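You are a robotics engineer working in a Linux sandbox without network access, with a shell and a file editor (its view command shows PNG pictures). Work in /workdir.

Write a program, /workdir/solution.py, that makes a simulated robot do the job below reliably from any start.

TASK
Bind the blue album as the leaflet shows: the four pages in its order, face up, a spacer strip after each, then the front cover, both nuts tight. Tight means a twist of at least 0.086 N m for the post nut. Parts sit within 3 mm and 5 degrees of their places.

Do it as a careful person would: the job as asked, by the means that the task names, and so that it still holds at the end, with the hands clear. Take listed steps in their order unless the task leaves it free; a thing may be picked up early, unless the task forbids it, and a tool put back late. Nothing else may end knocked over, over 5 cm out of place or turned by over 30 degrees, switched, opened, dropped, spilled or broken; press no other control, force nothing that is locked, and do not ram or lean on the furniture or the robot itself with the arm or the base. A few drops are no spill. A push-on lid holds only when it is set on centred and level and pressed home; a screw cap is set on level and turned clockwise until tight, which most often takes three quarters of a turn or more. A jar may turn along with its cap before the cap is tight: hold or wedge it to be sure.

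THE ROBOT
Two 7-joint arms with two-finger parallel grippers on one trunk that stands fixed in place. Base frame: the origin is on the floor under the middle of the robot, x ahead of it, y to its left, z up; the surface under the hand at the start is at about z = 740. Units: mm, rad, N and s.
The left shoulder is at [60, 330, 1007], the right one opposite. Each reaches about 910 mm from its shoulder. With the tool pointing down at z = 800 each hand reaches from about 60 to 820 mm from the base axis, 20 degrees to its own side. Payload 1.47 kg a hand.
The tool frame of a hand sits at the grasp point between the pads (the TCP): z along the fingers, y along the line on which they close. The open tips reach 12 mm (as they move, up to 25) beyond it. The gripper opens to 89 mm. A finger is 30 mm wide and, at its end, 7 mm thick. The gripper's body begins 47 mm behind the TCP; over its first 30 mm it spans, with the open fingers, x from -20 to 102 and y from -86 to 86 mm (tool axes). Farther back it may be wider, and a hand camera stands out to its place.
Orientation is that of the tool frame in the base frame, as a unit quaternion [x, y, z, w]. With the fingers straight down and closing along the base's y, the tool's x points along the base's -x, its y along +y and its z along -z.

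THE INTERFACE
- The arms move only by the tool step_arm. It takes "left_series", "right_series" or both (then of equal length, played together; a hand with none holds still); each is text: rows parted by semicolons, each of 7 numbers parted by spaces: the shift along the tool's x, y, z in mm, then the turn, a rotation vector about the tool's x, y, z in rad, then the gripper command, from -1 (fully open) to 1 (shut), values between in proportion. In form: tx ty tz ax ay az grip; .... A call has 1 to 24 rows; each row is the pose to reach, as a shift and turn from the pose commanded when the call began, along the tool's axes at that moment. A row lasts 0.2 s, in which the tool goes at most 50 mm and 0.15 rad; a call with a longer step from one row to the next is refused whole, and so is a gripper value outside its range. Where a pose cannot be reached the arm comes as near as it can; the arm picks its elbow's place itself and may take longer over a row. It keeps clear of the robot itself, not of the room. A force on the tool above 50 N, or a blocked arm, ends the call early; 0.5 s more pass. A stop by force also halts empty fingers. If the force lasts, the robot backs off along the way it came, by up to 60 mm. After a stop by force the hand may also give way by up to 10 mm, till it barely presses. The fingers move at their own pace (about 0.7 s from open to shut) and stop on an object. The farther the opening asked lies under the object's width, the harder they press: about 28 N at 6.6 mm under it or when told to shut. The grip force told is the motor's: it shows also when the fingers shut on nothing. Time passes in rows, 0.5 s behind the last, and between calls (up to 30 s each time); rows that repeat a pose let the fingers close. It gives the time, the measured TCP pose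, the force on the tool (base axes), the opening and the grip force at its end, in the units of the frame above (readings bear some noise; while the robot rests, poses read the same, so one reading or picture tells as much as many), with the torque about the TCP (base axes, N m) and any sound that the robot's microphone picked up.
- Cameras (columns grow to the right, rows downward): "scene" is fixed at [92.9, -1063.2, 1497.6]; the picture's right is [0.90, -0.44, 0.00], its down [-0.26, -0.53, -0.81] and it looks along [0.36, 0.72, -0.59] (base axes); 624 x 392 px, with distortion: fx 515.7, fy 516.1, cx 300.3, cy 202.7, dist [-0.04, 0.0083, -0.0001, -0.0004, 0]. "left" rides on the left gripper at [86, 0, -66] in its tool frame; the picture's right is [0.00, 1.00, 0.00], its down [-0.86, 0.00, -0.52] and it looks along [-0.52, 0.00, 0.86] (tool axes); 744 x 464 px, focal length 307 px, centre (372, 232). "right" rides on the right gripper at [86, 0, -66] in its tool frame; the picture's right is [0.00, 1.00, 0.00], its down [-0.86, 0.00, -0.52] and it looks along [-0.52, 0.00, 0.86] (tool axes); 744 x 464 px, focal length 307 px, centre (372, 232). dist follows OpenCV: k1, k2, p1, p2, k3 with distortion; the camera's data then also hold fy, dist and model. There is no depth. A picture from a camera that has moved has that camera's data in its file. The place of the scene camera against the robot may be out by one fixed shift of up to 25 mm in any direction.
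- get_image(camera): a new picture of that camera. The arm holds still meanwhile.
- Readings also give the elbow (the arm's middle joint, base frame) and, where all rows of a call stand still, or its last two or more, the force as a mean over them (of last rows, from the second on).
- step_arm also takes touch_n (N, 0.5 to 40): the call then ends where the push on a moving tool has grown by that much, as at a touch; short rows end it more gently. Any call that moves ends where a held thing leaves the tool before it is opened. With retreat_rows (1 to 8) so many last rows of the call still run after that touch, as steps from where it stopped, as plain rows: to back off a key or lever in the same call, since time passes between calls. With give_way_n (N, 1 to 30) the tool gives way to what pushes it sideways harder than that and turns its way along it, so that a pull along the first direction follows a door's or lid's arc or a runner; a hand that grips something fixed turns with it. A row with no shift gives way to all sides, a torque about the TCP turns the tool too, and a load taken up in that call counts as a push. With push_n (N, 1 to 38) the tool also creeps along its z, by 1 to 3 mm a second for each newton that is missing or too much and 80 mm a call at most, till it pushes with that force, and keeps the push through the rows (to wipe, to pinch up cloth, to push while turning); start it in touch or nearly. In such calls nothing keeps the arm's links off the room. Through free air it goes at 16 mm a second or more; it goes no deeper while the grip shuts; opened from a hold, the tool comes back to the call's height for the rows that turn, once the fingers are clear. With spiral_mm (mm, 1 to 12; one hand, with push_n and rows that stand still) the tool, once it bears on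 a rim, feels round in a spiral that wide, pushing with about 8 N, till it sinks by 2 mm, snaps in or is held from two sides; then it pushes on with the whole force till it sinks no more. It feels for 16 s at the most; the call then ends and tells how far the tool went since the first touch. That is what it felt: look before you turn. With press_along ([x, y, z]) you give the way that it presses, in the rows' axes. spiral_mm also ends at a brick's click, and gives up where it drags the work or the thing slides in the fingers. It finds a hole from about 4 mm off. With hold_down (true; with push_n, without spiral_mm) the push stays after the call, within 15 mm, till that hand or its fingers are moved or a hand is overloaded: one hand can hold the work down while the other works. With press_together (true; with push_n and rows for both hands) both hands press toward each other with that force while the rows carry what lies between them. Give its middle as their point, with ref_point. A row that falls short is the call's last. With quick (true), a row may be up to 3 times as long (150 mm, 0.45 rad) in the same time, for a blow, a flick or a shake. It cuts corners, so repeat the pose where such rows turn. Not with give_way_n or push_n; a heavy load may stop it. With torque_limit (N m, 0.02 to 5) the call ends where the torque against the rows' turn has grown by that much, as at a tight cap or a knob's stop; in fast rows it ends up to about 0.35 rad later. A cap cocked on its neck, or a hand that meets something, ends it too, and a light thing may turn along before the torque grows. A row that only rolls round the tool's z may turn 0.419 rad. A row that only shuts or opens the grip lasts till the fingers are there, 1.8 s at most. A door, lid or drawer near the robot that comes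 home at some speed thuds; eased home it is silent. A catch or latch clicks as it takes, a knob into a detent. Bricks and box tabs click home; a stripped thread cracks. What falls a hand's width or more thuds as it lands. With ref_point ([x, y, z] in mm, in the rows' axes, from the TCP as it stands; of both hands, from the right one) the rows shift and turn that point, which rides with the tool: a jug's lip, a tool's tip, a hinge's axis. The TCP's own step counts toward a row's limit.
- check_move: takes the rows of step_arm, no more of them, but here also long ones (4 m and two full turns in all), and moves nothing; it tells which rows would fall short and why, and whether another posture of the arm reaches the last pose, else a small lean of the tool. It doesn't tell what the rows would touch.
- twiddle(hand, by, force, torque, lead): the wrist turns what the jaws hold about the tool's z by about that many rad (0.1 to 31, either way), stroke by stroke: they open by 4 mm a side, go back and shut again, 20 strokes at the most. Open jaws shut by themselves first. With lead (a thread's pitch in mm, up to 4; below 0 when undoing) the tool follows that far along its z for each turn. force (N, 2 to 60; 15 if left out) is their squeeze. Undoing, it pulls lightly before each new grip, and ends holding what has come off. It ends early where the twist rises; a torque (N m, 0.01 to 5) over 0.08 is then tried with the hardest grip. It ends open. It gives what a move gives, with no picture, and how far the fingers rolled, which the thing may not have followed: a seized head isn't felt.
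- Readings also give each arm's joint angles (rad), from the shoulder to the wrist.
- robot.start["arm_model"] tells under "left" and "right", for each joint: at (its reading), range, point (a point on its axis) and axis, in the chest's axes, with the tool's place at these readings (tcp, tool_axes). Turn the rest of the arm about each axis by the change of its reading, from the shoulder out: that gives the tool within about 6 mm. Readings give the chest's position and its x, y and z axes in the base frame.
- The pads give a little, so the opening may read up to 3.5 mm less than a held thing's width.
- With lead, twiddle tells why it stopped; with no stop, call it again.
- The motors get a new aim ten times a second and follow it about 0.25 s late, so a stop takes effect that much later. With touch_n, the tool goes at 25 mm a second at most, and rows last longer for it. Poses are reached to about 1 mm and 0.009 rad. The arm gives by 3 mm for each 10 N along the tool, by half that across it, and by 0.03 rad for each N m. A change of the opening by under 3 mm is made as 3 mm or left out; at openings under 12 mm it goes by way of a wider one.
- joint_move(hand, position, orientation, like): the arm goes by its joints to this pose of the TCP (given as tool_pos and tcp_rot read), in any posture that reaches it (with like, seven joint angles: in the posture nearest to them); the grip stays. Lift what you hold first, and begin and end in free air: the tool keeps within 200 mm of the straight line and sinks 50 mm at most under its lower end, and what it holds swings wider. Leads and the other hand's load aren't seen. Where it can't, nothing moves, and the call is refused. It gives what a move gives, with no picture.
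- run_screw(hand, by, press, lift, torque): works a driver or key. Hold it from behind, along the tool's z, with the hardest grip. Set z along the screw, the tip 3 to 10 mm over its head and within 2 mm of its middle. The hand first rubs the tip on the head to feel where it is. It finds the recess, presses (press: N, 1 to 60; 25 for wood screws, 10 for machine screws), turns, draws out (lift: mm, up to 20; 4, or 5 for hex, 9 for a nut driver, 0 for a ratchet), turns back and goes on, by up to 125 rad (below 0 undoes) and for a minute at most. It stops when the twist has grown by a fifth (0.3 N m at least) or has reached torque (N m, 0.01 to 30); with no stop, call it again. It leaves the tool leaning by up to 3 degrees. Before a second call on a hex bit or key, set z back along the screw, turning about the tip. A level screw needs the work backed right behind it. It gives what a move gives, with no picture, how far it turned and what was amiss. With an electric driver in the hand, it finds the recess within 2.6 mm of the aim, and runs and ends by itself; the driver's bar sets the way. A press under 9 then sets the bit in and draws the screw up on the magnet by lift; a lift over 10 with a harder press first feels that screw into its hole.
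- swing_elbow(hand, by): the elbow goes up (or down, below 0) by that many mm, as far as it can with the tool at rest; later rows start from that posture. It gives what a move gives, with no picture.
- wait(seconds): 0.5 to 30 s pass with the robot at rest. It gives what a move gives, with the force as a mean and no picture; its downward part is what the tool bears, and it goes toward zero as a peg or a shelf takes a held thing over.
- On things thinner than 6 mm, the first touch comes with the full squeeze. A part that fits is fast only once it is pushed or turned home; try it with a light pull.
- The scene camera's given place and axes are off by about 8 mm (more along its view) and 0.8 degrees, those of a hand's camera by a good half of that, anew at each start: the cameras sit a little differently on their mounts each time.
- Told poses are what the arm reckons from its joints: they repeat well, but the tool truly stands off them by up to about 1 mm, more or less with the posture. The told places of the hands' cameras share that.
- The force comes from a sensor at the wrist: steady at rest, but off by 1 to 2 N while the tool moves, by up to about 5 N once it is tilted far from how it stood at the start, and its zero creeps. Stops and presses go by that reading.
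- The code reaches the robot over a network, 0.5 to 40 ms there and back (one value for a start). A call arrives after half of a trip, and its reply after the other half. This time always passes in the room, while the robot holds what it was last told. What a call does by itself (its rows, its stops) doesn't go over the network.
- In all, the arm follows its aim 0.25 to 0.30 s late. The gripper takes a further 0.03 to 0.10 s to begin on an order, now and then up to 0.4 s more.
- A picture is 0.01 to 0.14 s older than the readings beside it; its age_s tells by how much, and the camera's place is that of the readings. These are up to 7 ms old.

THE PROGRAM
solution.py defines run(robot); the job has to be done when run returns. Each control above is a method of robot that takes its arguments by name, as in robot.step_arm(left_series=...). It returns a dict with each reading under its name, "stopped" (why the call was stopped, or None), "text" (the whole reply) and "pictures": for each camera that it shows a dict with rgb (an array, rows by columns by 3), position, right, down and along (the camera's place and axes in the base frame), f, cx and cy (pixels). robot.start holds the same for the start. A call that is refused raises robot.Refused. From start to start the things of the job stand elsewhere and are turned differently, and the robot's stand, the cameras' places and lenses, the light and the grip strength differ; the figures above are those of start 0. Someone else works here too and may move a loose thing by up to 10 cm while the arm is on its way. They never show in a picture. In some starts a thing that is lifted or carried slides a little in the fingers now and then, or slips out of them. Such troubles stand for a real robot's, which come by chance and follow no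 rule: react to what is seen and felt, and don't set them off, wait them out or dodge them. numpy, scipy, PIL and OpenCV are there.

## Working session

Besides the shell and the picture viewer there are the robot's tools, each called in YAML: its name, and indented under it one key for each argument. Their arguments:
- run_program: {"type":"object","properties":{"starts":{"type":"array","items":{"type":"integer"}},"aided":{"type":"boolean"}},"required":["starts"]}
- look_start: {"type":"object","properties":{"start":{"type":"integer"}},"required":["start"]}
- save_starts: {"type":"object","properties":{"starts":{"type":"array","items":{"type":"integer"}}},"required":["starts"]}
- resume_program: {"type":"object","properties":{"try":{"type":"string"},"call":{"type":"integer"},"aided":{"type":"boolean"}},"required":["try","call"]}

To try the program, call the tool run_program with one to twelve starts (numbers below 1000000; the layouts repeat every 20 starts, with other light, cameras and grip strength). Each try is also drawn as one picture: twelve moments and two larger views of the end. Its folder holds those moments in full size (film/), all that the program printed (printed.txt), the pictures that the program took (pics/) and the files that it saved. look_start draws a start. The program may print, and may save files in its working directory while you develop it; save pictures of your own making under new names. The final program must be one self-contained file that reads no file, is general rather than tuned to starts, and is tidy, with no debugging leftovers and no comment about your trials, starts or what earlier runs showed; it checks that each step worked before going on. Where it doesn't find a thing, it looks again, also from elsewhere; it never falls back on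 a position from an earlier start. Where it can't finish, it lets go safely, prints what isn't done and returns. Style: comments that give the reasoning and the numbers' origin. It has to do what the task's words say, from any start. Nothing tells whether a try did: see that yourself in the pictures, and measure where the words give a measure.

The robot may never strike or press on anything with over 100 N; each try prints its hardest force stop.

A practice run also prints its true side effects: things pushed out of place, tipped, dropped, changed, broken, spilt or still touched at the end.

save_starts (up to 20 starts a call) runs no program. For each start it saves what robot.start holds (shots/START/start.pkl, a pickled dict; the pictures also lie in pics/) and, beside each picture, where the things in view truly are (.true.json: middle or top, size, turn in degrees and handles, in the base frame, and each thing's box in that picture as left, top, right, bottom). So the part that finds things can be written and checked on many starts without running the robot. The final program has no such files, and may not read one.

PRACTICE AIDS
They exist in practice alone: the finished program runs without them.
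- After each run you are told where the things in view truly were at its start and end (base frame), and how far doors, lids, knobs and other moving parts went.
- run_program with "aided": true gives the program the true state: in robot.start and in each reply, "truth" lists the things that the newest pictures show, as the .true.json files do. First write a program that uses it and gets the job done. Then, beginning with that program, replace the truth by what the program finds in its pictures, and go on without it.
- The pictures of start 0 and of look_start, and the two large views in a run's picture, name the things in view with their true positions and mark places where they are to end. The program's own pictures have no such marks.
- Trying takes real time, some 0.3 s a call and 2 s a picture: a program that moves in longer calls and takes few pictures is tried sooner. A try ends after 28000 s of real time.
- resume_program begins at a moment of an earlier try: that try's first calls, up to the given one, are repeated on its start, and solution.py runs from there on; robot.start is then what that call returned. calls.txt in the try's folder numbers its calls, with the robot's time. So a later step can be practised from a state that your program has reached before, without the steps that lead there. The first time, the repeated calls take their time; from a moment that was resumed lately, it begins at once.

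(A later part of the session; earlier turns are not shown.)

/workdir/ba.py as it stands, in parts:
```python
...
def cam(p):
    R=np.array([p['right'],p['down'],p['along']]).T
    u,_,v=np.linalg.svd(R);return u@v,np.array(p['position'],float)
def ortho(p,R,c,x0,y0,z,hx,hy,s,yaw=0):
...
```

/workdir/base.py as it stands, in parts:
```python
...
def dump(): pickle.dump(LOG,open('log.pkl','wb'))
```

View /workdir/v/a.png

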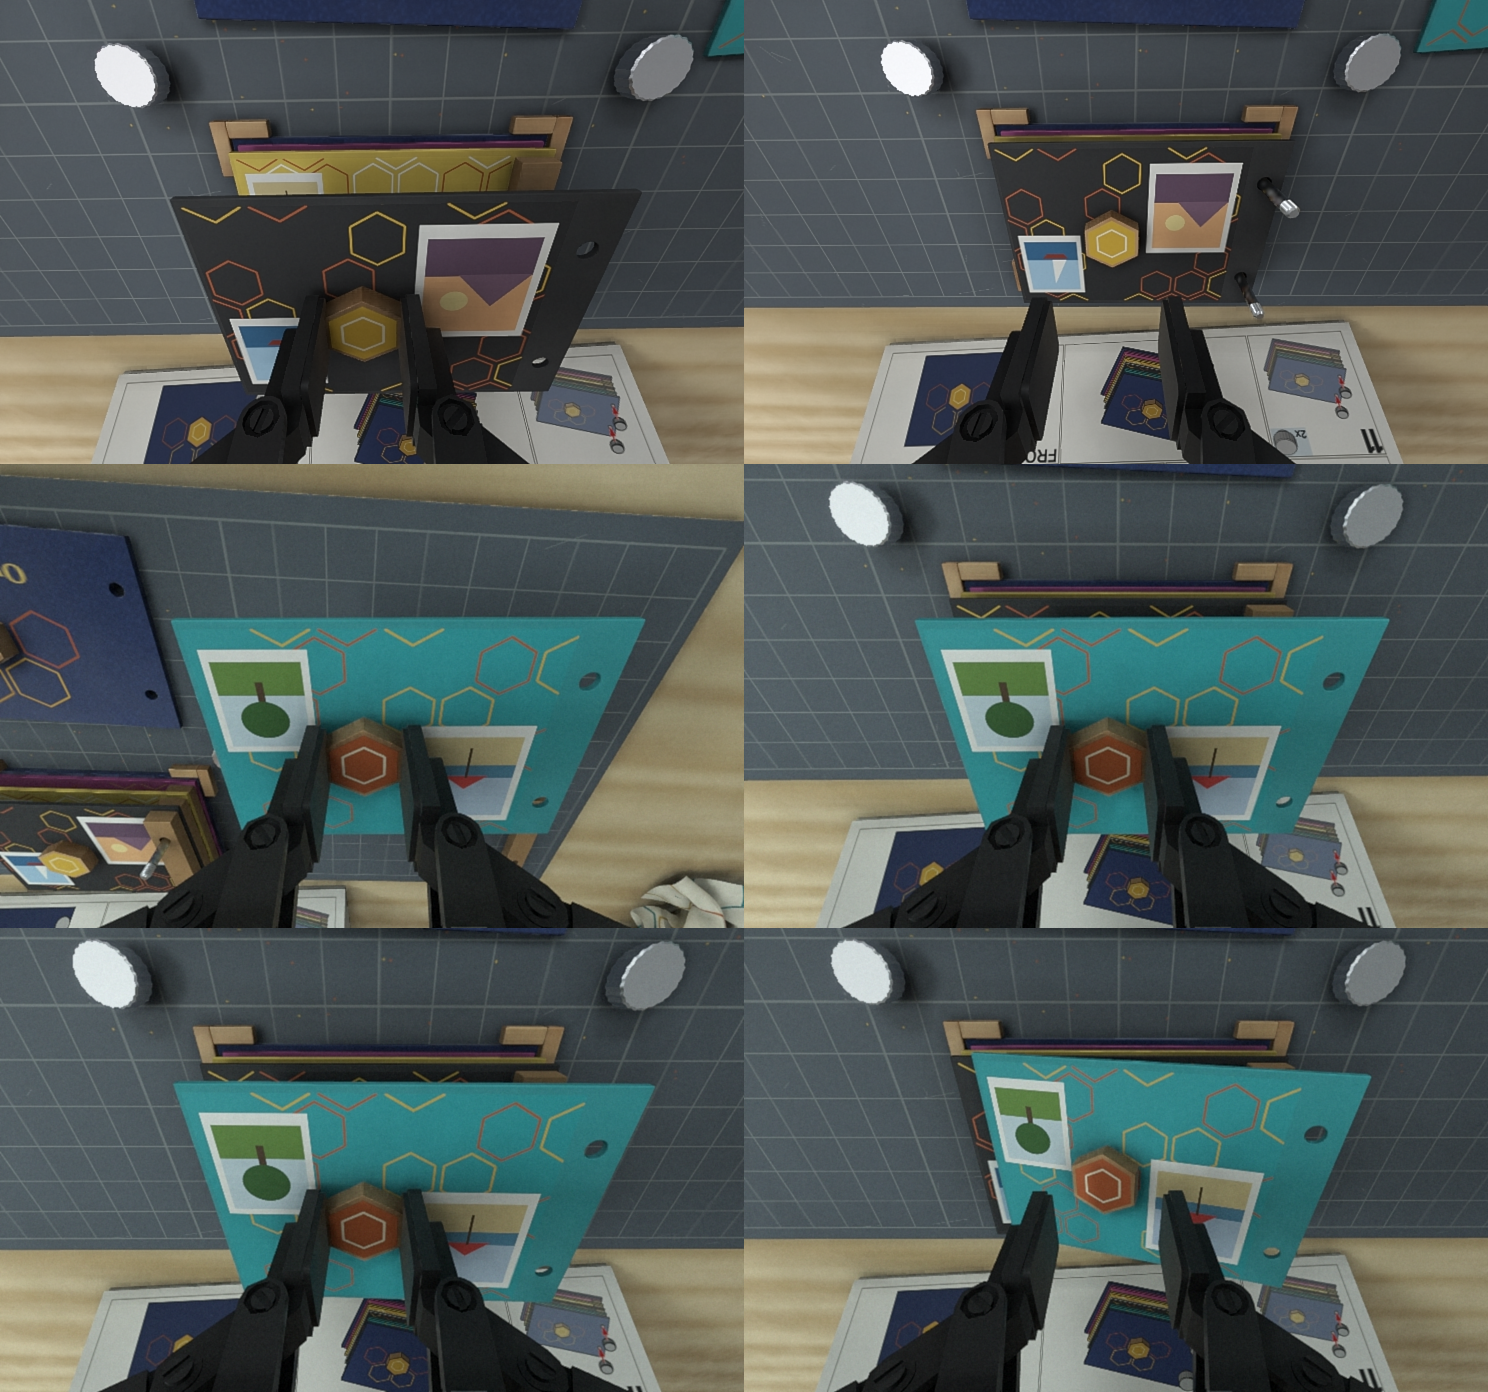

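```bash
cd /workdir; python3 - <<'E'
import pickle
for s in range(20):
    st=pickle.load(open(f'shots/{s}/start.pkl','rb'))
    print(s,[(c,st['pictures'][c]['f'],'dist' in st['pictures'][c],st['pictures'][c]['rgb'].shape) for c in('left','right')],st['left_joint angles'],st['right_joint angles'])
E
mkdir -p src; cat > src/p1_vision.py <<'E'
import itertools

import cv2
import numpy as np
from scipy.ndimage import gaussian_filter1d
from scipy.optimize import least_squares
from scipy.spatial.transform import Rotation

# ---------------------------------------------------------------- poses (4 x 4, mm)


def pose(at=(0, 0, 0), turn=(0, 0, 0)):
    """The pose with this place and this rotation vector (rad)."""
    T = np.eye(4)
    T[:3, :3] = Rotation.from_rotvec(turn).as_matrix()
    T[:3, 3] = at
    return T


def level(x, y, z, yaw=0.0):
    """A level pose, turned by yaw degrees."""
    return pose((x, y, z), (0, 0, np.radians(yaw)))


def shifted(T, x=0.0, y=0.0, z=0.0):
    """T moved along the base's axes."""
    return pose((x, y, z)) @ T


def inv(T):
    return np.linalg.inv(T)


def apply(T, points):
    return np.asarray(points, float) @ T[:3, :3].T + T[:3, 3]


def turn_of(T):
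    return Rotation.from_matrix(T[:3, :3]).as_rotvec()


def yaw_of(T):
    return np.degrees(np.arctan2(T[1, 0] - T[0, 1], T[0, 0] + T[1, 1]))


def tilt_of(T):
    return np.degrees(np.arccos(np.clip(T[2, 2], -1, 1)))


def wrap(degrees, period=360):
    return (degrees + period / 2) % period - period / 2


# ---------------------------------------------------------------- edge models
# An edge model is an array of rows: point (3), outward normal (3), sign, foot. The sign is 1
# where the inside is the brighter side, -1 where it is the darker, 0 where that depends on
# what lies behind. A foot edge (the lower end of a side wall) shows only to a camera it faces.


def polygon(corners, z=0.0, sign=0, foot=0, pitch=4.0):
    """Edge points along an anticlockwise polygon; the corners, where edges blur, are left out."""
    corners = np.asarray(corners, float)
    rows = []
    for a, b in zip(corners, np.roll(corners, -1, 0)):
        length = np.linalg.norm(b - a)
        along = (b - a) / length
        count = max(2, round(length / pitch))
        for s in np.linspace(2, length - 2, count):
            rows.append([*(a + s * along), z, along[1], -along[0], 0, sign, foot])
    return np.array(rows)


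def rectangle(x0, x1, y0, y1, **how):
    return polygon([(x0, y0), (x1, y0), (x1, y1), (x0, y1)], **how)


def hexagon(x, y, flats, **how):
    """A hexagon, flats mm across, with two of its flats facing along y."""
    a = np.radians(np.arange(6) * 60)
    return polygon(np.c_[np.cos(a), np.sin(a)] * flats / np.sqrt(3) + (x, y), **how)


def circle(x, y, radius, z=0.0, sign=0, foot=0, count=14):
    a = np.arange(count) * 2 * np.pi / count
    return np.array([[x + radius * c, y + radius * s, z, c, s, 0, sign, foot]
                     for c, s in zip(np.cos(a), np.sin(a))])


def printed_hexagon(x, y, flats, width, z=0.0):
    """A bright line along a hexagon: an outer and an inner edge."""
    return np.vstack([hexagon(x, y, flats + width, z=z, sign=1, pitch=6),
                      hexagon(x, y, flats - width, z=z, sign=-1, pitch=6)])


def photo(outer, inner):
    """A photo's white border."""
    return np.vstack([rectangle(*outer, sign=1), rectangle(*inner, sign=-1)])


# The parts' measures were taken from rectified close-ups. A part's frame lies on its top face,
# midway between its holes; x runs through the holes, a sheet reaches out along -y.
POST_X = 32.0        # posts and holes are 64 mm apart
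POST_HEIGHT = 60.0   # above the back cover's face
BACK_THICK = 4.0
BOSS_Y, BOSS_FLATS, BOSS_HEIGHT = -82.0, 30.0, 9.0   # the hexagon on every sheet: its handle
HOLES = np.vstack([circle(x, 0, 3.7) for x in (-POST_X, POST_X)])
BOSS = printed_hexagon(0, BOSS_Y, 15.6, 1.1, z=BOSS_HEIGHT)
PAGE = np.vstack([rectangle(-55, 55, -144, 10, pitch=6), HOLES, BOSS])
PAGE_A = np.vstack([PAGE, photo((-43.3, 12.8, -61.4, -13.7), (-37.8, 9.6, -58.1, -17.0)),
                    photo((0.2, 45.4, -138.3, -100.9), (5.0, 42.6, -135.3, -103.7))])
PAGE_B = np.vstack([PAGE, photo((-12.4, 44.1, -61.4, -13.7), (-6.7, 40.9, -58.1, -17.0)),
                    photo((-44.6, 0.2, -138.3, -100.9), (-40.0, -2.6, -135.3, -103.7))])
COVER = np.vstack([rectangle(-58, 58, -148, 12), HOLES, BOSS] + [
    printed_hexagon(x, y, 29.6, 1.6)
    for x, y in ((30, -65.4), (30, -98.6), (0.5, -48.9), (0.5, -115.2))])
STRIP = np.vstack([rectangle(-52, 52, -9, 9, pitch=2.5), HOLES,
                   rectangle(-52, 52, -9, 9, z=-9, foot=1)])
NUT = np.vstack([circle(0, 0, 11.7, count=48), circle(0, 0, 11.7, z=-16, foot=1, count=36)])
# The back cover: its cream endpaper, and its rim, whose wide side tells where the posts are.
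ENDPAPER = (-52, 52, -142, -12)
BACK = np.vstack([rectangle(*ENDPAPER, sign=1, pitch=3), rectangle(-58, 58, -148, 12, pitch=12)])

# ---------------------------------------------------------------- seeing


def finger_reach(width):
    """How far the tips stand beyond the TCP at this opening (felt on a table top)."""
    return np.interp(width, (0, 26, 40, 60, 89), (25.0, 25.2, 24.4, 21.3, 12.4))


class View:
    """A hand camera's picture with the camera's pose; the fingers' region is masked."""

    def __init__(self, picture, camera, tool, width):
        self.rgb = picture["rgb"].astype(np.float32)
        self.focal = picture["f"]
        self.centre = np.array([picture["cx"], picture["cy"]]) - 0.5   # to pixel indices
        self.camera, self.tool = camera, tool
        self.free = np.ones(self.rgb.shape[:2], np.uint8)
        tip = finger_reach(width)
        for side in (-1, 1):
            # The pad and the link behind it, as boxes: x from, x to, y from, y to, z from, z to.
            for box in ((-16, 17, -1, 8, tip - 42, tip + 1), (-16, 19, -1, 13, tip - 45, tip - 13),
                        (-14, 22, 0, 24, tip - 58, tip - 30), (-14, 22, 5, 60, tip - 75, tip - 50)):
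                corners = [(x, side * (width / 2 + y), z)
                           for x in box[:2] for y in box[2:4] for z in box[4:]]
                hull = cv2.convexHull(self.project(apply(tool, corners)).astype(np.int32))
                cv2.fillConvexPoly(self.free, hull, 0)

    def project(self, points):
        """Pixels of base points; those behind the camera land far outside the picture."""
        q = apply(inv(self.camera), points)
        return np.where(q[..., 2:] > 5, self.focal * q[..., :2] / np.maximum(q[..., 2:], 5)
                        + self.centre, -1e4)

    def sample(self, pixels, image=None):
        pixels = np.asarray(pixels, np.float32)
        return cv2.remap(self.rgb if image is None else image, pixels[..., 0], pixels[..., 1],
                         cv2.INTER_LINEAR)

    def sees(self, pixels):
        return self.sample(np.reshape(pixels, (1, -1, 2)), self.free)[0] > 0

    def colour(self, T, points):
        """The median colour at these points of a part, or None if few of them show."""
        pixels = self.project(apply(T, points))
        seen = self.sees(pixels)
        if seen.mean() < 0.25:
            return None
        return np.median(self.sample(pixels[seen][None])[0], 0) + 1

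    def search(self, model, plane, half, yaws, count=1, cell=1.5):
        """Where the model fits best on a plane, within half mm of the plane's origin.

        The picture is rectified onto the plane and the model's edge directions are correlated
        with the picture's. Directions of log-colour gradients don't depend on the light.
        Gives (score, pose) pairs, best first; 1 would be a perfect match.
        """
        model = model[model[:, 2] == 0]
        middle = (model[:, :2].min(0) + model[:, :2].max(0)) / 2
        points = (model[:, :2] - middle) @ (1, 1j) / cell
        normals = model[:, 3:5] @ (1, 1j)
        radius, span = int(np.abs(points).max()) + 2, int(half / cell)
        size = 2 * (radius + span) + 1
        axis = (np.arange(2 * size) - size + 0.5) * cell / 2   # twice as fine, against aliasing
        x, y = np.meshgrid(axis, axis)
        pixels = self.project(apply(plane, np.dstack([x, y, 0 * x])))
        flat = cv2.resize(self.sample(pixels), (size, size), interpolation=cv2.INTER_AREA)
        seen = cv2.erode(self.sample(pixels, self.free)[::2, ::2], np.ones((5, 5)))
        flat = np.log(flat + 10)
        slope = (cv2.Sobel(flat, -1, 1, 0) + 1j * cv2.Sobel(flat, -1, 0, 1)) / 8
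        # Squaring makes an edge and its opposite alike; a slope of 4 % a cell counts half.
        field = (slope ** 2).mean(2) / ((np.abs(slope) ** 2).mean(2) + 0.04 ** 2) * seen
        field = cv2.GaussianBlur(np.dstack([field.real, field.imag]).astype(np.float32), (0, 0), 0.6)
        best = np.full((2 * span + 1,) * 2, -1, np.float32)
        best_yaw = np.zeros_like(best)
        for yaw in yaws:
            spin = np.exp(1j * np.radians(yaw))
            at, way = points * spin, (normals * spin) ** 2 / len(points)
            stamp = np.zeros((2 * radius + 1, 2 * radius + 1, 2), np.float32)
            np.add.at(stamp, (np.rint(at.imag).astype(int) + radius,
                              np.rint(at.real).astype(int) + radius), np.c_[way.real, way.imag])
            score = cv2.matchTemplate(field, stamp, cv2.TM_CCORR)
            best_yaw[score > best] = yaw
            best = np.maximum(best, score)
        found = []
        for _ in range(count):
            row, column = np.unravel_index(best.argmax(), best.shape)
            T = level((column - span) * cell, (row - span) * cell, 0, best_yaw[row, column])
            found.append((float(best[row, column]), plane @ T @ pose((*-middle, 0))))
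            cv2.circle(best, (int(column), int(row)), int(12 / cell), -1, -1)
        return found

    def edges(self, model, T, reach):
        """For each model point in sight: the nearest clear edge across it, within reach px."""
        points, normals = apply(T, model[:, :3]), model[:, 3:6] @ T[:3, :3].T
        facing = ((self.camera[:3, 3] - points) * normals).sum(1) > 15
        pixels = self.project(points)
        along = self.project(points + 0.1 * np.cross(T[:3, 2], normals)) - pixels
        along /= np.linalg.norm(along, axis=1, keepdims=True) + 1e-9
        across = along[:, ::-1] * (1, -1)
        across *= np.sign(((self.project(points + 0.1 * normals) - pixels) * across).sum(1))[:, None]
        shown = ((facing | (model[:, 7] == 0)) & self.sees(pixels + (reach + 1) * across)
                 & self.sees(pixels - (reach + 1) * across))
        model, pixels, along, across = model[shown], pixels[shown], along[shown], across[shown]
        if not len(model):
            return model, pixels, across, np.zeros(0), np.zeros(0)
        steps = np.arange(-reach - 2.5, reach + 2.51, 0.5)
        line = pixels[:, None] + steps[:, None] * across[:, None]
        profile = sum(self.sample(line + k * along[:, None]) for k in (-1.5, -0.5, 0.5, 1.5)) / 4
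        slope = gaussian_filter1d(profile, 1.4, axis=1, order=1, mode="nearest") * 2
        sign = model[:, 6:7]
        strength = np.where(sign == 0, np.sqrt((slope ** 2).mean(2)), -sign * slope.mean(2))
        before, here, after = strength[:, :-2], strength[:, 1:-1], strength[:, 2:]
        steps = steps[1:-1]
        # Contrast against the local brightness; past 15 % a pixel an edge is as good as any.
        contrast = here / (profile.mean(2)[:, 1:-1] + 20)
        merit = np.tanh(contrast / 0.15) * np.exp(-0.5 * (steps / (0.8 * reach)) ** 2)
        merit *= (here >= before) & (here > after) & (np.abs(steps) <= reach)
        pick = np.arange(len(model)), merit.argmax(1)
        bend = np.minimum(before[pick] - 2 * here[pick] + after[pick], -1e-6)
        offset = steps[pick[1]] + np.clip(0.25 * (before[pick] - after[pick]) / bend, -0.25, 0.25)
        trust = np.clip((contrast[pick] - 0.015) / 0.035, 0, 1) * (merit[pick] > 0)
        return model, pixels, across, offset, trust

    def fit(self, model, T, slack, reaches=(6, 4, 3, 2, 2)):
        """Refines a part's pose on the picture's edges; gives the pose and its support.

        slack says how far T may be off: mm along and degrees about the part's own axes. The
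        support is the share of the model's points in sight that have an edge within a pixel.
        """
        slack = np.array(slack, float) * np.repeat((1, np.pi / 180), 3)
        hub = pose((*model[:, :2].mean(0), 0))
        change = np.zeros(6)

        def moved(step):
            return T @ hub @ pose(step[:3], step[3:]) @ inv(hub)

        for reach in reaches:
            shown, pixels, across, offset, trust = self.edges(model, moved(change), reach)
            if len(shown) < 0.25 * len(model):
                return T, 0.0

            def miss(step):
                now = self.project(apply(moved(step), shown[:, :3]))
                return ((now - pixels) * across).sum(1) - offset

            for _ in range(4):
                error = miss(change)
                slopes = np.array([miss(change + 1e-3 * e) - error for e in np.eye(6)]).T / 1e-3
                weight = trust / (1 + (error / (0.25 * reach)) ** 2) ** 2
                change = change - np.linalg.solve(
                    slopes.T @ (weight[:, None] * slopes) + np.diag(slack ** -2),
                    slopes.T @ (weight * error) + change / slack ** 2)
        return moved(change), float(np.mean(trust * (np.abs(miss(change)) < 1)))
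E
cat > dev.py <<'E'
import pickle,sys,glob,json,time
exec(open('/workdir/src/p1_vision.py').read())
def told(p):
    T=np.eye(4);R=np.array([p['right'],p['down'],p['along']]).T;u,_,v=np.linalg.svd(R);T[:3,:3]=u@v;T[:3,3]=p['position'];return T
NOM=np.eye(4);a=np.radians(31.14);NOM[:3,:3]=np.array([[0,1,0],[-np.cos(a),0,-np.sin(a)],[-np.sin(a),0,np.cos(a)]]).T;NOM[:3,3]=[86.3,0,-66.1]
def mkview(l,mount):
    c=told(l['pic']);return View(l['pic'],c@mount,c@inv(NOM),l['w'])
def draw(v,items,scale=2):
    im=v.rgb.copy();im[v.free==0]=im[v.free==0]*.7+np.array([0,0,70])
    im=cv2.resize(im.astype('u1'),None,fx=scale,fy=scale,interpolation=cv2.INTER_CUBIC)
    for m,T in items:
        sh,px,ac,off,tr=v.edges(m,T,2)
        for p,o,t in zip(px,off,tr):
            cv2.circle(im,tuple(np.rint((p+.5)*scale-.5).astype(int).tolist()),1,(0,255,0) if abs(o)<1 and t>.5 else (255,0,0),-1)
    return im
def sheet(ims,cols,out='/workdir/v/a.png'):
    h=max(i.shape[0] for i in ims);w=max(i.shape[1] for i in ims);M=np.zeros((h*((len(ims)+cols-1)//cols),w*cols,3),'u1')
    for k,i in enumerate(ims): M[k//cols*h:k//cols*h+i.shape[0],k%cols*w:k%cols*w+i.shape[1]]=i
    cv2.imwrite(out,M[...,::-1])
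def show(T): return '%.2f %.2f %.2f yaw %.2f tilt %.2f'%(*T[:3,3],yaw_of(T),tilt_of(T))
E
cat > t1.py <<'E'
from dev import *
L=pickle.load(open('runs/004_start1/log.pkl','rb'))
M={}
for arm in('right','left'):
    obs=[]
    for l in L:
        if l['tag']=='back' and l['arm']==arm:
            v=mkview(l,np.eye(4));t=time.time()
            s,T=v.search(BACK,level(585,-50,753),40,range(0,360,3))[0]
            T,q=v.fit(BACK,T,(10,10,10,3,3,5),(12,8,6,4,3,2,2));print(arm,round(s,2),show(T),round(q,2),round(time.time()-t,2))
            obs.append((v,T))
    C=np.array([(x,y,0) for x in ENDPAPER[:2] for y in ENDPAPER[2:]])
    def res(x):
        m=pose(x[:3],x[3:6]);A=level(*x[6:]);r=[]
        for v,T in obs: r.append(v.project(apply(v.camera@inv(m)@inv(v.camera)@A,C))-v.project(apply(T,C)))
        return np.ravel(r)
    s=least_squares(res,[0]*6+[585,18,753,0]);print(s.x[:3].round(2),(s.x[3:6]*100).round(2),s.x[6:].round(2),s.fun.std());M[arm]=pose(s.x[:3],s.x[3:6])
pickle.dump(M,open('mount1.pkl','wb'))
L=pickle.load(open('runs/006_start1/log.pkl','rb'))
mod=dict(pink=PAGE_A,black=PAGE_A,teal=PAGE_B,yellow=PAGE_B,front=COVER,strip=STRIP)
ims=[]
for l in L:
    w,n=l['tag'].split() if ' ' in l['tag'] else (None,None)
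    if w not in('pre','held','over','after'):continue
    v=mkview(l,M[l['arm']]);p=l['p']
    z={'pre':758 if n=='strip' else 752,'held':p[2]-26.5+(9 if n=='strip' else 0)}
    z['over']=z['held']
    if w=='after':
        tt=[t for t in l['truth'] if n in t['name'] and abs(t['centre'][0]-585)<20 and abs(t['centre'][1]+20)<60];z['after']=max(t['foot_top_z'][1] for t in tt)-(0 if n=='strip' else 9)
    t=time.time();s,T=v.search(mod[n],level(p[0],p[1],z[w]),30,range(0,180 if n=='strip' else 360,3))[0]
    T,q=v.fit(mod[n],T,(3,3,3,3,3,3));print(l['tag'],round(s,2),show(T),'sup %.2f'%q,'| hand',show(np.diag([-1,1,-1,1])@inv(v.tool)@T) if w in('held','over') else '',round(time.time()-t,1))
    if l['tag'] in('pre black','held black','over strip','held front','pre strip','after strip') and len(ims)<6: ims.append(draw(v,[(mod[n],T)],1.25))
sheet(ims,2)
E
python3 t1.py
```

```text
0 [('left', 307.1, False, (464, 744, 3)), ('right', 307.1, False, (464, 744, 3))] [0.686, -0.253, -0.246, 2.143, -0.065, 1.244, -2.674] [-1.08, 0.609, 1.581, 1.798, -0.621, 1.391, -2.512]
1 [('left', 307.1, False, (464, 744, 3)), ('right', 307.1, False, (464, 744, 3))] [0.691, -0.272, -0.253, 2.089, -0.07, 1.318, -2.677] [1.361, -0.609, -0.77, 2.087, -0.41, 1.522, -2.431]
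2 [('left', 307.1, False, (464, 744, 3)), ('right', 307.1, False, (464, 744, 3))] [0.785, -0.201, -0.295, 1.972, -0.059, 1.361, -2.634] [1.419, -0.529, -0.82, 2.066, -0.38, 1.463, -2.426]
3 [('left', 307.1, False, (464, 744, 3)), ('right', 307.1, False, (464, 744, 3))] [0.759, -0.295, -0.117, 2.009, -0.035, 1.428, -2.489] [1.323, -0.689, -0.775, 2.21, -0.464, 1.475, -2.417]
4 [('left', 307.1, False, (464, 744, 3)), ('right', 307.1, False, (464, 744, 3))] [1.454, -0.775, -0.778, 2.084, -0.518, 1.656, -2.347] [0.796, -0.257, -0.127, 2.018, -0.033, 1.377, -2.463]
5 [('left', 307.1, False, (464, 744, 3)), ('right', 307.1, False, (464, 744, 3))] [1.281, -0.74, -0.738, 2.217, -0.475, 1.525, -2.429] [0.438, 0.103, 0.234, 1.658, -0.026, 1.384, -2.47]
6 [('left', 307.1, False, (464, 744, 3)), ('right', 307.1, False, (464, 744, 3))] [0.681, -0.312, -0.262, 2.11, -0.082, 1.333, -2.691] [1.054, -0.356, -0.37, 2.014, -0.127, 1.463, -2.421]
7 [('left', 307.1, False, (464, 744, 3)), ('right', 307.1, False, (464, 744, 3))] [1.031, -0.358, -0.546, 2.077, -0.187, 1.377, -2.592] [0.819, -0.147, -0.314, 2.068, -0.049, 1.213, -2.616]
8 [('left', 307.1, False, (464, 744, 3)), ('right', 307.1, False, (464, 744, 3))] [0.627, -0.431, -0.267, 2.082, -0.11, 1.477, -2.747] [1.346, -0.248, -0.82, 2.159, -0.195, 1.161, -2.522]
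9 [('left', 307.1, False, (464, 744, 3)), ('right', 307.1, False, (464, 744, 3))] [0.653, -0.36, -0.255, 2.03, -0.089, 1.461, -2.717] [1.407, -0.531, -0.859, 2.197, -0.407, 1.332, -2.419]
10 [('left', 307.1, False, (464, 744, 3)), ('right', 307.1, False, (464, 744, 3))] [0.66, -0.372, -0.284, 2.241, -0.108, 1.26, -2.714] [1.054, -0.438, -0.389, 2.11, -0.162, 1.442, -2.424]
11 [('left', 307.1, False, (464, 744, 3)), ('right', 307.1, False, (464, 744, 3))] [0.703, -0.194, -0.227, 2.051, -0.045, 1.281, -2.646] [1.288, -0.777, -0.702, 2.143, -0.471, 1.632, -2.429]
12 [('left', 307.1, False, (464, 744, 3)), ('right', 307.1, False, (464, 744, 3))] [0.745, -0.281, -0.096, 1.976, -0.028, 1.445, -2.485] [1.515, -0.81, -0.876, 2.058, -0.593, 1.66, -2.375]
13 [('left', 307.1, False, (464, 744, 3)), ('right', 307.1, False, (464, 744, 3))] [0.66, -0.387, -0.288, 2.232, -0.112, 1.283, -2.717] [1.454, -0.337, -0.876, 2.053, -0.265, 1.318, -2.468]
14 [('left', 307.1, False, (464, 744, 3)), ('right', 307.1, False, (464, 744, 3))] [-1.539, 0.855, 2.018, 1.962, -0.749, 1.621, -2.525] [0.529, 0.01, 0.068, 1.859, 0.0, 1.274, -2.546]
15 [('left', 307.1, False, (464, 744, 3)), ('right', 307.1, False, (464, 744, 3))] [1.449, -0.691, -0.829, 2.142, -0.49, 1.517, -2.363] [0.529, -0.086, -0.002, 1.984, 0.0, 1.244, -2.616]
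16 [('left', 307.1, False, (464, 744, 3)), ('right', 307.1, False, (464, 744, 3))] [0.682, -0.258, -0.25, 2.182, -0.068, 1.211, -2.677] [1.456, -0.34, -0.888, 2.086, -0.271, 1.286, -2.464]
17 [('left', 307.1, False, (464, 744, 3)), ('right', 307.1, False, (464, 744, 3))] [1.237, -0.531, -0.815, 2.154, -0.384, 1.384, -2.569] [1.456, -0.463, -0.846, 2.014, -0.344, 1.452, -2.433]
18 [('left', 307.1, False, (464, 744, 3)), ('right', 307.1, False, (464, 744, 3))] [1.401, -0.925, -0.723, 2.149, -0.564, 1.744, -2.335] [0.105, 0.07, 0.379, 1.916, -0.028, 1.161, -2.649]
19 [('left', 307.1, False, (464, 744, 3)), ('right', 307.1, False, (464, 744, 3))] [0.682, -0.244, -0.246, 2.189, -0.065, 1.19, -2.676] [1.433, -0.454, -0.885, 2.182, -0.363, 1.278, -2.435]
right 0.81 593.24 14.90 754.61 yaw 0.76 tilt 0.12 0.93 0.37
right 0.68 593.54 14.58 750.58 yaw 0.64 tilt 0.45 0.88 0.29
right 0.85 588.52 8.99 753.19 yaw 0.73 tilt 0.31 0.89 0.26
right 0.85 581.12 8.19 752.97 yaw 0.70 tilt 0.24 0.88 0.3
right 0.84 575.03 13.46 752.73 yaw 0.72 tilt 0.26 0.9 0.25
[ 5.05 -9.41 -3.35] [-0.27 -0.89  1.7 ] [ 5.8542e+02  1.7890e+01  7.5261e+02 -3.8000e-01] 0.1661311645952376
left 0.79 583.68 14.47 748.93 yaw 0.06 tilt 0.57 0.9 0.28
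left 0.74 582.40 14.59 749.28 yaw 0.18 tilt 0.57 0.87 0.28
left 0.82 586.68 13.94 749.69 yaw 0.09 tilt 0.63 0.88 0.28
left 0.82 589.51 16.02 750.49 yaw 0.17 tilt 0.52 0.84 0.44
left 0.83 590.09 19.31 750.93 yaw 0.20 tilt 0.36 0.83 0.33
[ 3.17  4.38 -2.48] [0.38 0.25 1.65] [ 5.8624e+02  1.8230e+01  7.5340e+02 -6.9000e-01] 0.10517281481392077
pre pink 0.7 433.52 -197.40 751.24 yaw 1.62 tilt 0.19 sup 0.99 | hand  0.3
held pink 0.41 433.16 -197.25 822.48 yaw 1.69 tilt 0.29 sup 0.93 | hand 1.51 81.96 -26.79 yaw -0.29 tilt 0.44 0.2
over pink 0.45 586.40 17.89 818.48 yaw -0.67 tilt 0.22 sup 0.98 | hand 1.37 81.85 -26.68 yaw -0.30 tilt 0.34 0.2
after pink 0.79 585.62 17.48 756.14 yaw -0.17 tilt 0.33 sup 0.97 | hand  0.3
pre strip 0.85 435.15 -395.37 757.50 yaw 2.59 tilt 0.39 sup 1.00 | hand  0.1
held strip 0.32 434.93 -395.77 828.18 yaw 2.58 tilt 0.16 sup 0.88 | hand 0.85 -0.09 -18.10 yaw -0.41 tilt 0.23 0.1
over strip 0.3 585.97 17.40 823.70 yaw -0.32 tilt 0.17 sup 0.96 | hand 1.14 -0.13 -18.42 yaw -0.39 tilt 0.23 0.1
after strip 0.68 584.79 17.29 765.43 yaw -0.49 tilt 0.55 sup 0.92 | hand  0.1
pre yellow 0.69 595.36 233.43 752.10 yaw -3.68 tilt 0.20 sup 0.98 | hand  0.3
held yellow 0.39 595.16 233.15 822.21 yaw -3.73 tilt 0.37 sup 0.86 | hand 1.87 81.88 -27.67 yaw -0.82 tilt 0.07 0.2
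over yellow 0.41 588.13 18.11 818.99 yaw -0.89 tilt 0.16 sup 0.87 | hand 1.86 81.90 -27.68 yaw -0.81 tilt 0.11 0.3
after yellow 0.68 585.84 19.27 767.24 yaw -0.60 tilt 0.46 sup 0.95 | hand  0.4
pre strip 0.87 435.59 295.59 758.39 yaw 177.32 tilt 0.96 sup 0.99 | hand  0.1
held strip 0.35 436.56 293.82 829.29 yaw 177.28 tilt 0.31 sup 0.95 | hand 0.95 -0.13 -18.65 yaw 179.14 tilt 0.29 0.1
over strip 0.28 586.23 18.32 823.70 yaw -0.78 tilt 0.40 sup 1.00 | hand 1.15 0.03 -18.88 yaw -0.73 tilt 0.63 0.1
after strip 0.57 586.09 17.43 777.81 yaw -0.81 tilt 0.23 sup 0.75 | hand  0.1
pre black 0.74 593.26 -197.21 752.11 yaw -2.42 tilt 0.39 sup 0.97 | hand  0.3
held black 0.4 591.90 -197.09 822.08 yaw -1.90 tilt 0.24 sup 0.93 | hand 0.78 81.90 -27.22 yaw -0.09 tilt 0.16 0.2
over black 0.41 585.24 17.93 818.49 yaw -0.11 tilt 0.33 sup 0.93 | hand 0.86 81.91 -27.25 yaw -0.12 tilt 0.22 0.2
after black 0.72 585.56 18.07 779.91 yaw -0.34 tilt 0.49 sup 0.95 | hand  0.4
pre strip 0.87 590.38 -395.14 757.48 yaw 176.63 tilt 0.20 sup 1.00 | hand  0.1
held strip 0.32 590.26 -396.00 828.13 yaw 176.38 tilt 0.47 sup 1.00 | hand 0.88 -0.15 -17.87 yaw 179.61 tilt 0.36 0.1
over strip 0.3 585.46 17.12 823.94 yaw -0.73 tilt 0.35 sup 0.97 | hand 1.01 -0.14 -18.01 yaw -0.48 tilt 0.30 0.1
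after strip 0.7 584.59 16.64 788.81 yaw -0.53 tilt 0.45 sup 0.93 | hand  0.1
pre teal 0.69 433.17 232.76 751.49 yaw 2.35 tilt 0.21 sup 0.97 | hand  0.3
held teal 0.41 432.91 232.76 823.21 yaw 2.35 tilt 0.67 sup 0.87 | hand 1.75 81.96 -26.43 yaw -0.69 tilt 0.46 0.2
over teal 0.44 582.26 27.41 823.98 yaw -0.43 tilt 0.57 sup 0.86 | hand 1.77 81.96 -26.49 yaw -0.70 tilt 0.42 0.3
after teal 0.24 585.28 23.97 820.51 yaw -12.10 tilt 0.35 sup 0.17 | hand  0.4
pre strip 0.8 590.26 295.51 758.36 yaw 1.29 tilt 0.99 sup 0.99 | hand  0.1
held strip 0.35 589.55 295.15 827.57 yaw 1.36 tilt 0.28 sup 1.00 | hand -0.09 -0.07 -19.00 yaw -0.49 tilt 0.31 0.1
over strip 0.38 584.99 18.34 824.49 yaw -0.71 tilt 0.25 sup 1.00 | hand -0.28 -0.00 -18.59 yaw -0.62 tilt 0.14 0.1
after strip 0.66 583.74 18.73 801.90 yaw -0.63 tilt 0.31 sup 0.86 | hand  0.1
pre front 0.66 425.98 18.51 752.48 yaw -2.59 tilt 0.59 sup 0.91 | hand  0.3
held front 0.35 425.44 17.98 823.34 yaw -2.67 tilt 0.21 sup 0.84 | hand 1.51 82.04 -28.21 yaw -0.54 tilt 0.16 0.3
over front 0.35 574.81 20.17 820.02 yaw -0.44 tilt 0.16 sup 0.86 | hand 1.50 82.11 -28.15 yaw -0.58 tilt 0.32 0.4
after front 0.22 570.22 -116.59 816.04 yaw 177.17 tilt 1.81 sup 0.26 | hand  0.3
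```

View /workdir/v/a.png

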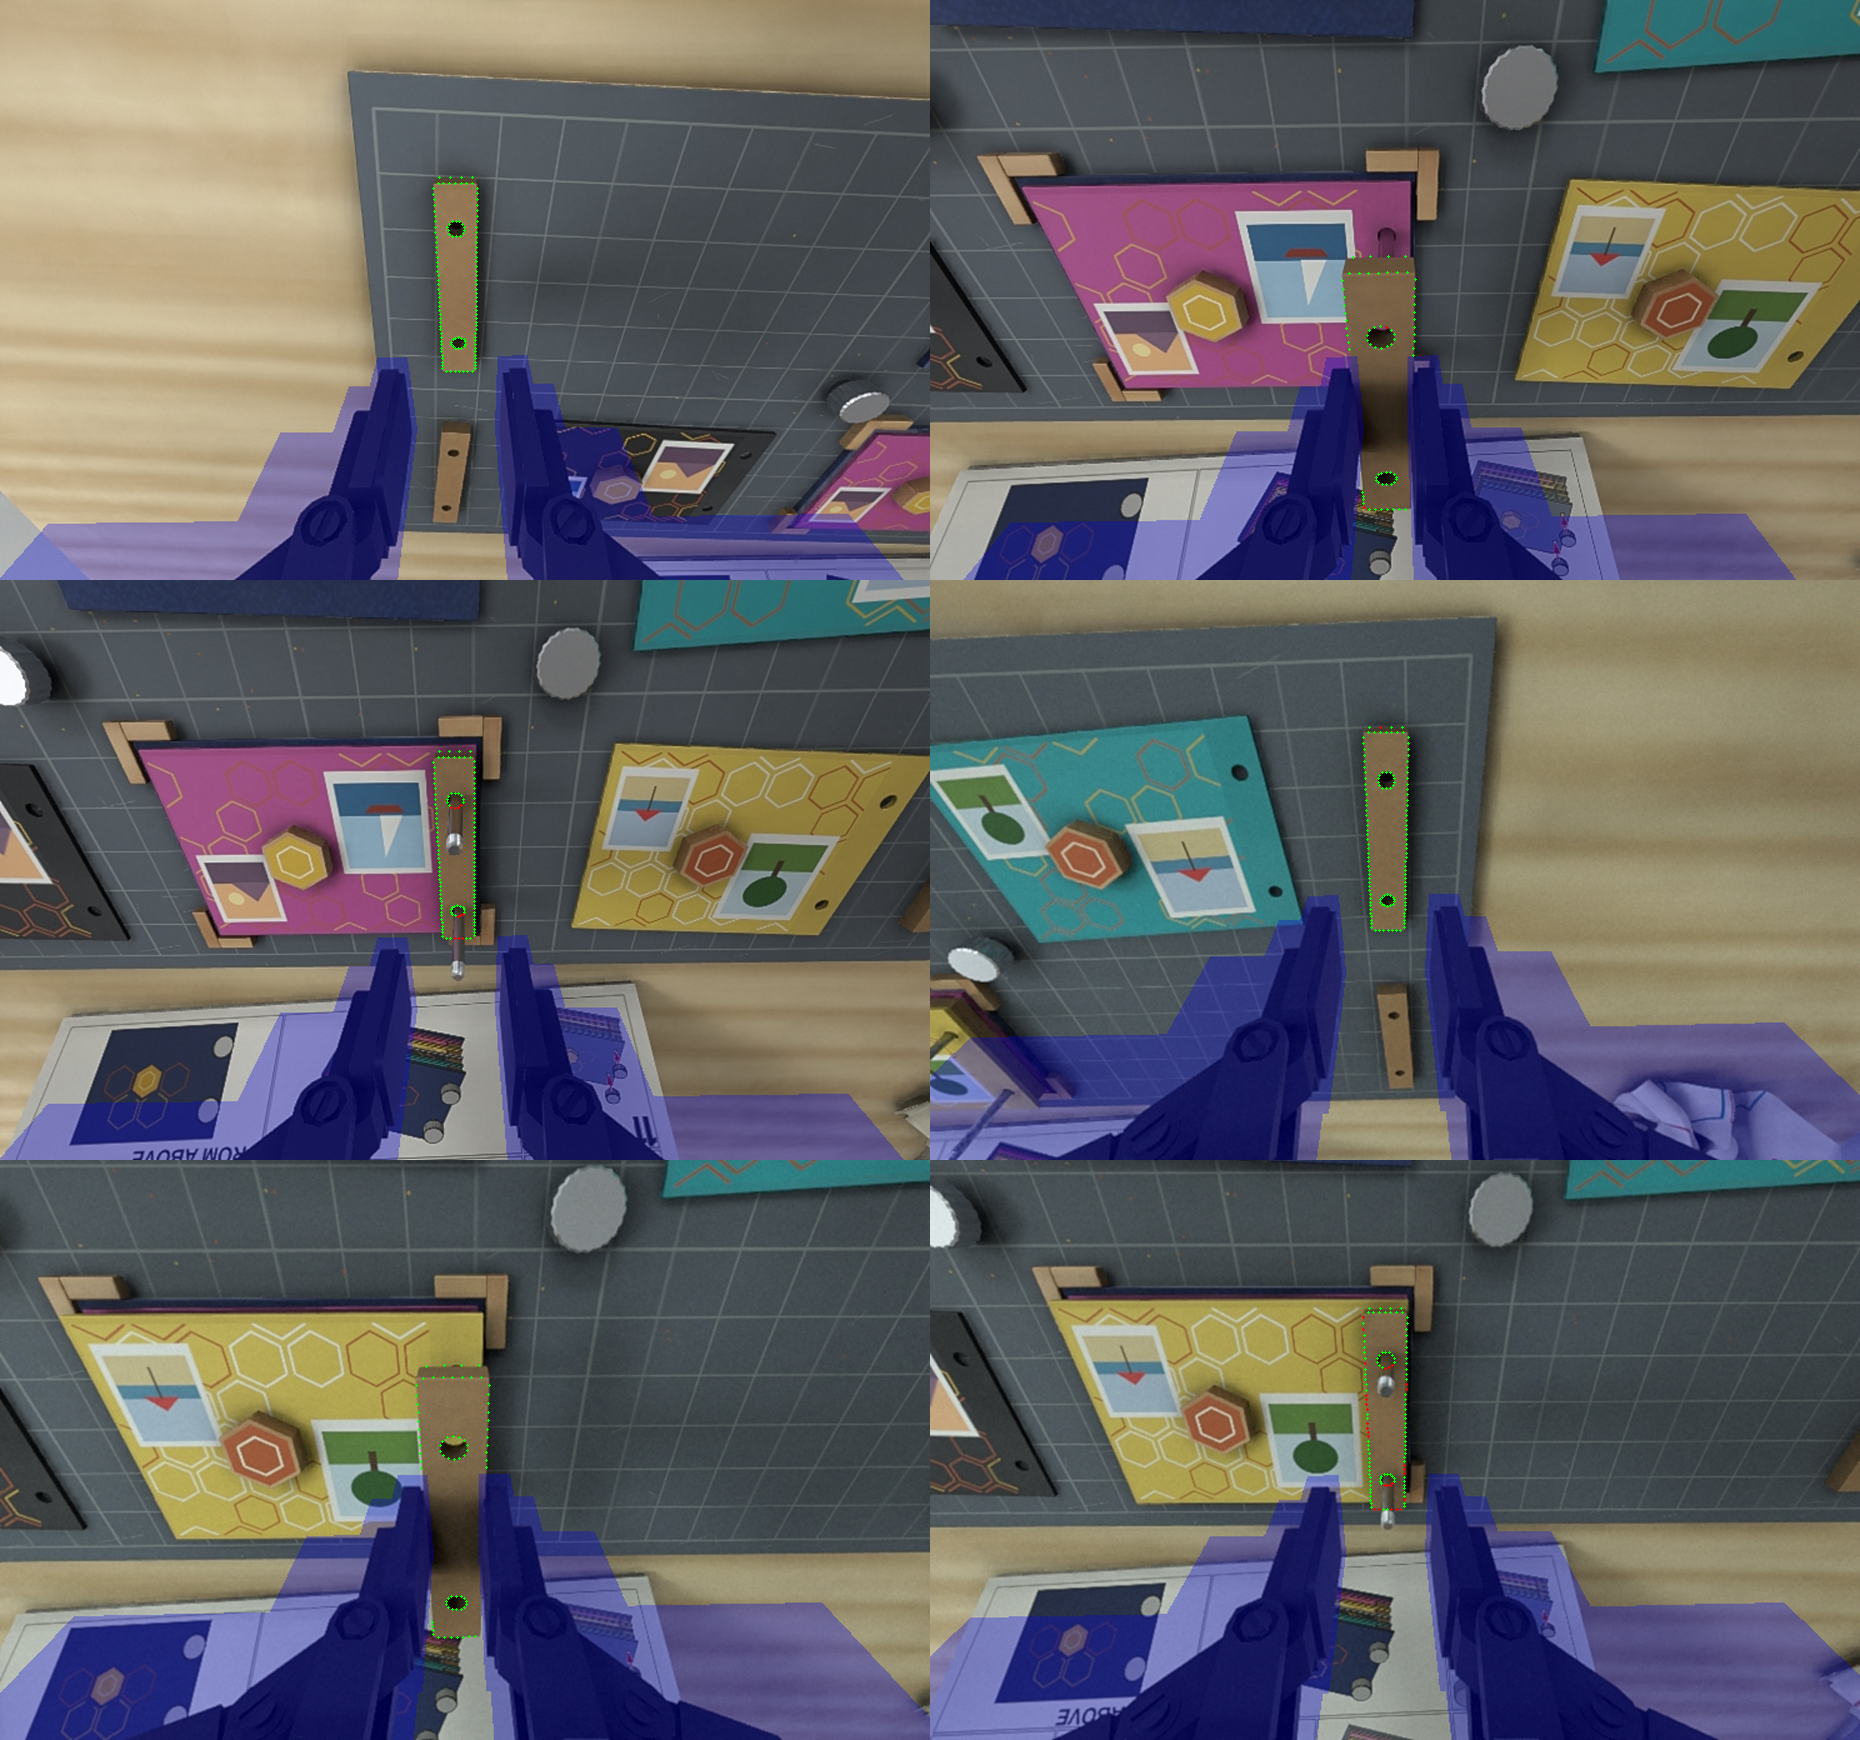

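```bash
cd /workdir; cat > src/p2_hand.py <<'E'


# ---------------------------------------------------------------- a hand

# A hand's pose is kept upright here: the tool's frame turned over, so that a hand that points
# down is a level pose with its camera on the -x side, and a grasp is part pose @ offset.
OVER = np.diag([-1.0, 1, -1, 1])
FULL_OPENING = 88.8
# Elbow out to the side: clear of the shoulder's singular posture, in which joints 1 and 3 wind
# up against their ends, and with room in the last joint. The arms are mirror images.
ELBOW_OUT = [-1.1, 0.6, 1.5, 2.1, -0.7, 1.1, -2.5]


class Unfinished(Exception):
    """The job can't go on; the text says what is left undone."""


class Hand:
    def __init__(self, robot, name):
        self.robot, self.name = robot, name
        self.side = 1 if name == "left" else -1
        self.mount = np.eye(4)   # the camera's true pose in its told one
        self.album = None        # the back cover's pose as this arm measures it
        self.read(robot.start)
        self.opening = self.width

    def read(self, reply):
        self.pose = pose(reply[self.name + "_tool_pos"],
                         Rotation.from_quat(reply[self.name + "_tcp_rot"]).as_rotvec()) @ OVER
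        self.width = reply[self.name + "_grip_width"]
        self.force = np.array(reply[self.name + "_contact_force"])
        self.joints = np.array(reply[self.name + "_joint angles"])
        return reply

    def unwound(self, T):
        """A pose's yaw as this wrist gets there: its travel lies nearly all toward its own side."""
        return wrap(yaw_of(T) - 90 * self.side) + 90 * self.side

    def between(self, start, end, step, turn_step=0.13):
        """Poses from start to end, step mm and turn_step rad apart at most."""
        yaws = self.unwound(start), self.unwound(end)
        leans = [turn_of(level(0, 0, 0, -yaw) @ T) for yaw, T in zip(yaws, (start, end))]
        turn = np.hypot(np.radians(yaws[1] - yaws[0]), np.linalg.norm(leans[1] - leans[0]))
        way = end[:3, 3] - start[:3, 3]
        count = int(max(np.linalg.norm(way) / step, turn / turn_step)) + 1
        return [level(*(start[:3, 3] + s * way), yaws[0] + s * (yaws[1] - yaws[0]))
                @ pose(turn=leans[0] + s * (leans[1] - leans[0]))
                for s in np.arange(1, count + 1) / count]

    def series(self, poses):
        grip = 1 - 2 * self.opening / FULL_OPENING
        rows = []
        for T in poses:
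            step = OVER @ inv(self.pose) @ T @ OVER
            rows.append(" ".join(f"{v:.4f}" for v in (*step[:3, 3], *turn_of(step), grip)))
        return {self.name + "_series": "; ".join(rows)}

    def go(self, *stations, step=40.0, **guards):
        """Moves through these poses; gives None, or why the move was stopped."""
        poses = []
        for start, end in zip((self.pose, *stations), stations):
            poses += self.between(start, end, step)
        poses.append(poses[-1])   # a row at rest: the arm follows 0.3 s late
        for first in range(0, len(poses), 22):   # 22 rows turn less than half a turn
            reply = self.read(self.robot.step_arm(**self.series(poses[first:first + 22]), **guards))
            if reply["stopped"]:
                return reply["stopped"]
        return None

    def off(self, T):
        """How far the hand stands from T, in mm and degrees."""
        gap = inv(T) @ self.pose
        return np.linalg.norm(gap[:3, 3]), np.degrees(np.linalg.norm(turn_of(gap)))

    def reaches(self, *stations):
        poses = []
        for start, end in zip((self.pose, *stations), stations):
            poses += self.between(start, end, 150, 0.6)
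        try:
            return "every row is in reach" in self.robot.check_move(**self.series(poses))["text"]
        except self.robot.Refused:
            return False

    def grip(self, opening):
        self.opening = opening
        return self.read(self.robot.step_arm(**self.series([self.pose])))["stopped"]

    def look(self):
        picture = self.robot.get_image(camera=self.name)["pictures"][self.name]
        axes = np.array([picture["right"], picture["down"], picture["along"]]).T
        told = pose(picture["position"], Rotation.from_matrix(axes).as_rotvec())
        return View(picture, told @ self.mount, self.pose @ OVER, self.width)

    def rise(self, z):
        """Straight up to this height, if the hand is lower."""
        if self.pose[2, 3] < z - 2:
            return self.go(shifted(self.pose, z=z - self.pose[2, 3]))
        return None

    def home(self):
        """In front of its own shoulder, clear of the other hand's work and of the leaflet."""
        return level(400, 330 * self.side, 980)

    def elbow_is_out(self):
        return self.joints[1] > 0.2 and self.joints[0] < 0.6 and 0.4 < self.joints[2] < 2.5

    def park(self):
        if self.off(self.home())[0] > 10:
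            self.rise(900)
            self.go(self.home())
        if not self.elbow_is_out():
            tool = self.home() @ OVER
            self.read(self.robot.joint_move(
                hand=self.name, position=tool[:3, 3].tolist(), like=ELBOW_OUT,
                orientation=Rotation.from_matrix(tool[:3, :3]).as_quat().tolist()))
E
cat > src/exp.py <<'E'


LOG=[]
_look=Hand.look
def look(self,tag=''):
    v=_look(self);LOG.append(dict(tag=tag,arm=self.name,rgb=v.rgb.astype('u1'),camera=v.camera,mount=self.mount,tool=v.tool,w=self.width,q=self.joints));return v
Hand.look=look
def show(T): return '%.2f %.2f %.2f yaw %.2f tilt %.2f'%(*T[:3,3],yaw_of(T),tilt_of(T))
def aim(target,distance,yaw=0,pitch=0,roll=0,aside=0):
    T=level(0,0,0,yaw)@pose(turn=np.radians((roll,pitch,0)))
    return shifted(T,*(target-apply(T,(-86+.517*distance,aside,66-.856*distance))))
def calibrate(h,rough):
    obs=[]
    s=h.side
    for view in ((215,0,0,0,-100*s),(215,0,0,0,100*s),(200,0,0,22*s,0),(230,0,-18,-15*s,0),(200,60*s,10,0,60),(200,120*s,18,0,-40)):
        T=aim(apply(rough,(0,-77,0)),*view)
        h.go(T);v=h.look('cal');print(h.name,np.round(h.off(T),1),h.joints,end=' ')
        sc,T=v.search(BACK,rough@pose((0,-68,0)),40,range(-9,10,3))[0]
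        T,q=v.fit(BACK,T,(10,10,10,3,3,5),(12,8,6,4,3,2,2));print(round(sc,2),round(q,2))
        obs.append((v,T))
    C=np.array([(x,y,0) for x in ENDPAPER[:2] for y in ENDPAPER[2:]])
    def res(x):
        m=pose(x[:3],x[3:6]);A=level(*x[6:]);r=[]
        for v,T in obs: r.append(v.project(apply(v.camera@inv(m)@inv(v.camera)@A,C))-v.project(apply(T,C)))
        return np.ravel(r)
    s=least_squares(res,[0]*6+[*rough[:3,3],yaw_of(rough)]);h.mount=pose(s.x[:3],s.x[3:6]);h.album=level(*s.x[6:])
    print('CAL',h.name,s.x[:3].round(2),(s.x[3:6]*57.3).round(2),show(h.album),s.fun.std().round(2))
def run(robot):
    import pickle
    H=[Hand(robot,'left'),Hand(robot,'right')]
    try:
        for h in H: h.park();print(h.joints)
        best=(0,None)
        for h in H:
            v=h.look('home')
            for sc,T in v.search(BACK,level(530,0,753),220,range(0,360,4),count=2,cell=2):
                T,q=v.fit(BACK,T,(10,10,3,1,1,5),(8,6,4,3,2,2));print(h.name,round(sc,2),round(q,2),show(T))
                if sc>best[0]: best=(sc,T)
        rough=level(*best[1][:2,3],753,yaw_of(best[1]))
        for h in H:
            calibrate(h,rough);rough=h.album
            for dx,pitch in ((-35,-25),):
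                h.go(level(rough[0,3]+dx,rough[1,3]-68,1010)@pose(turn=(0,np.radians(pitch),0)));h.look('leaflet');print(h.joints)
            for dx in (-40,-190):
                T=rough@level(dx,-68+270*h.side,200);h.go(T);h.look('survey');print(np.round(h.off(T),1),h.joints)
            h.park()
    finally:
        pickle.dump(dict(log=LOG,mount={h.name:h.mount for h in H},album={h.name:h.album for h in H}),open('log.pkl','wb'))
E
cat src/p1_vision.py src/p2_hand.py src/exp.py > solution.py
```

```text
(no output)
```

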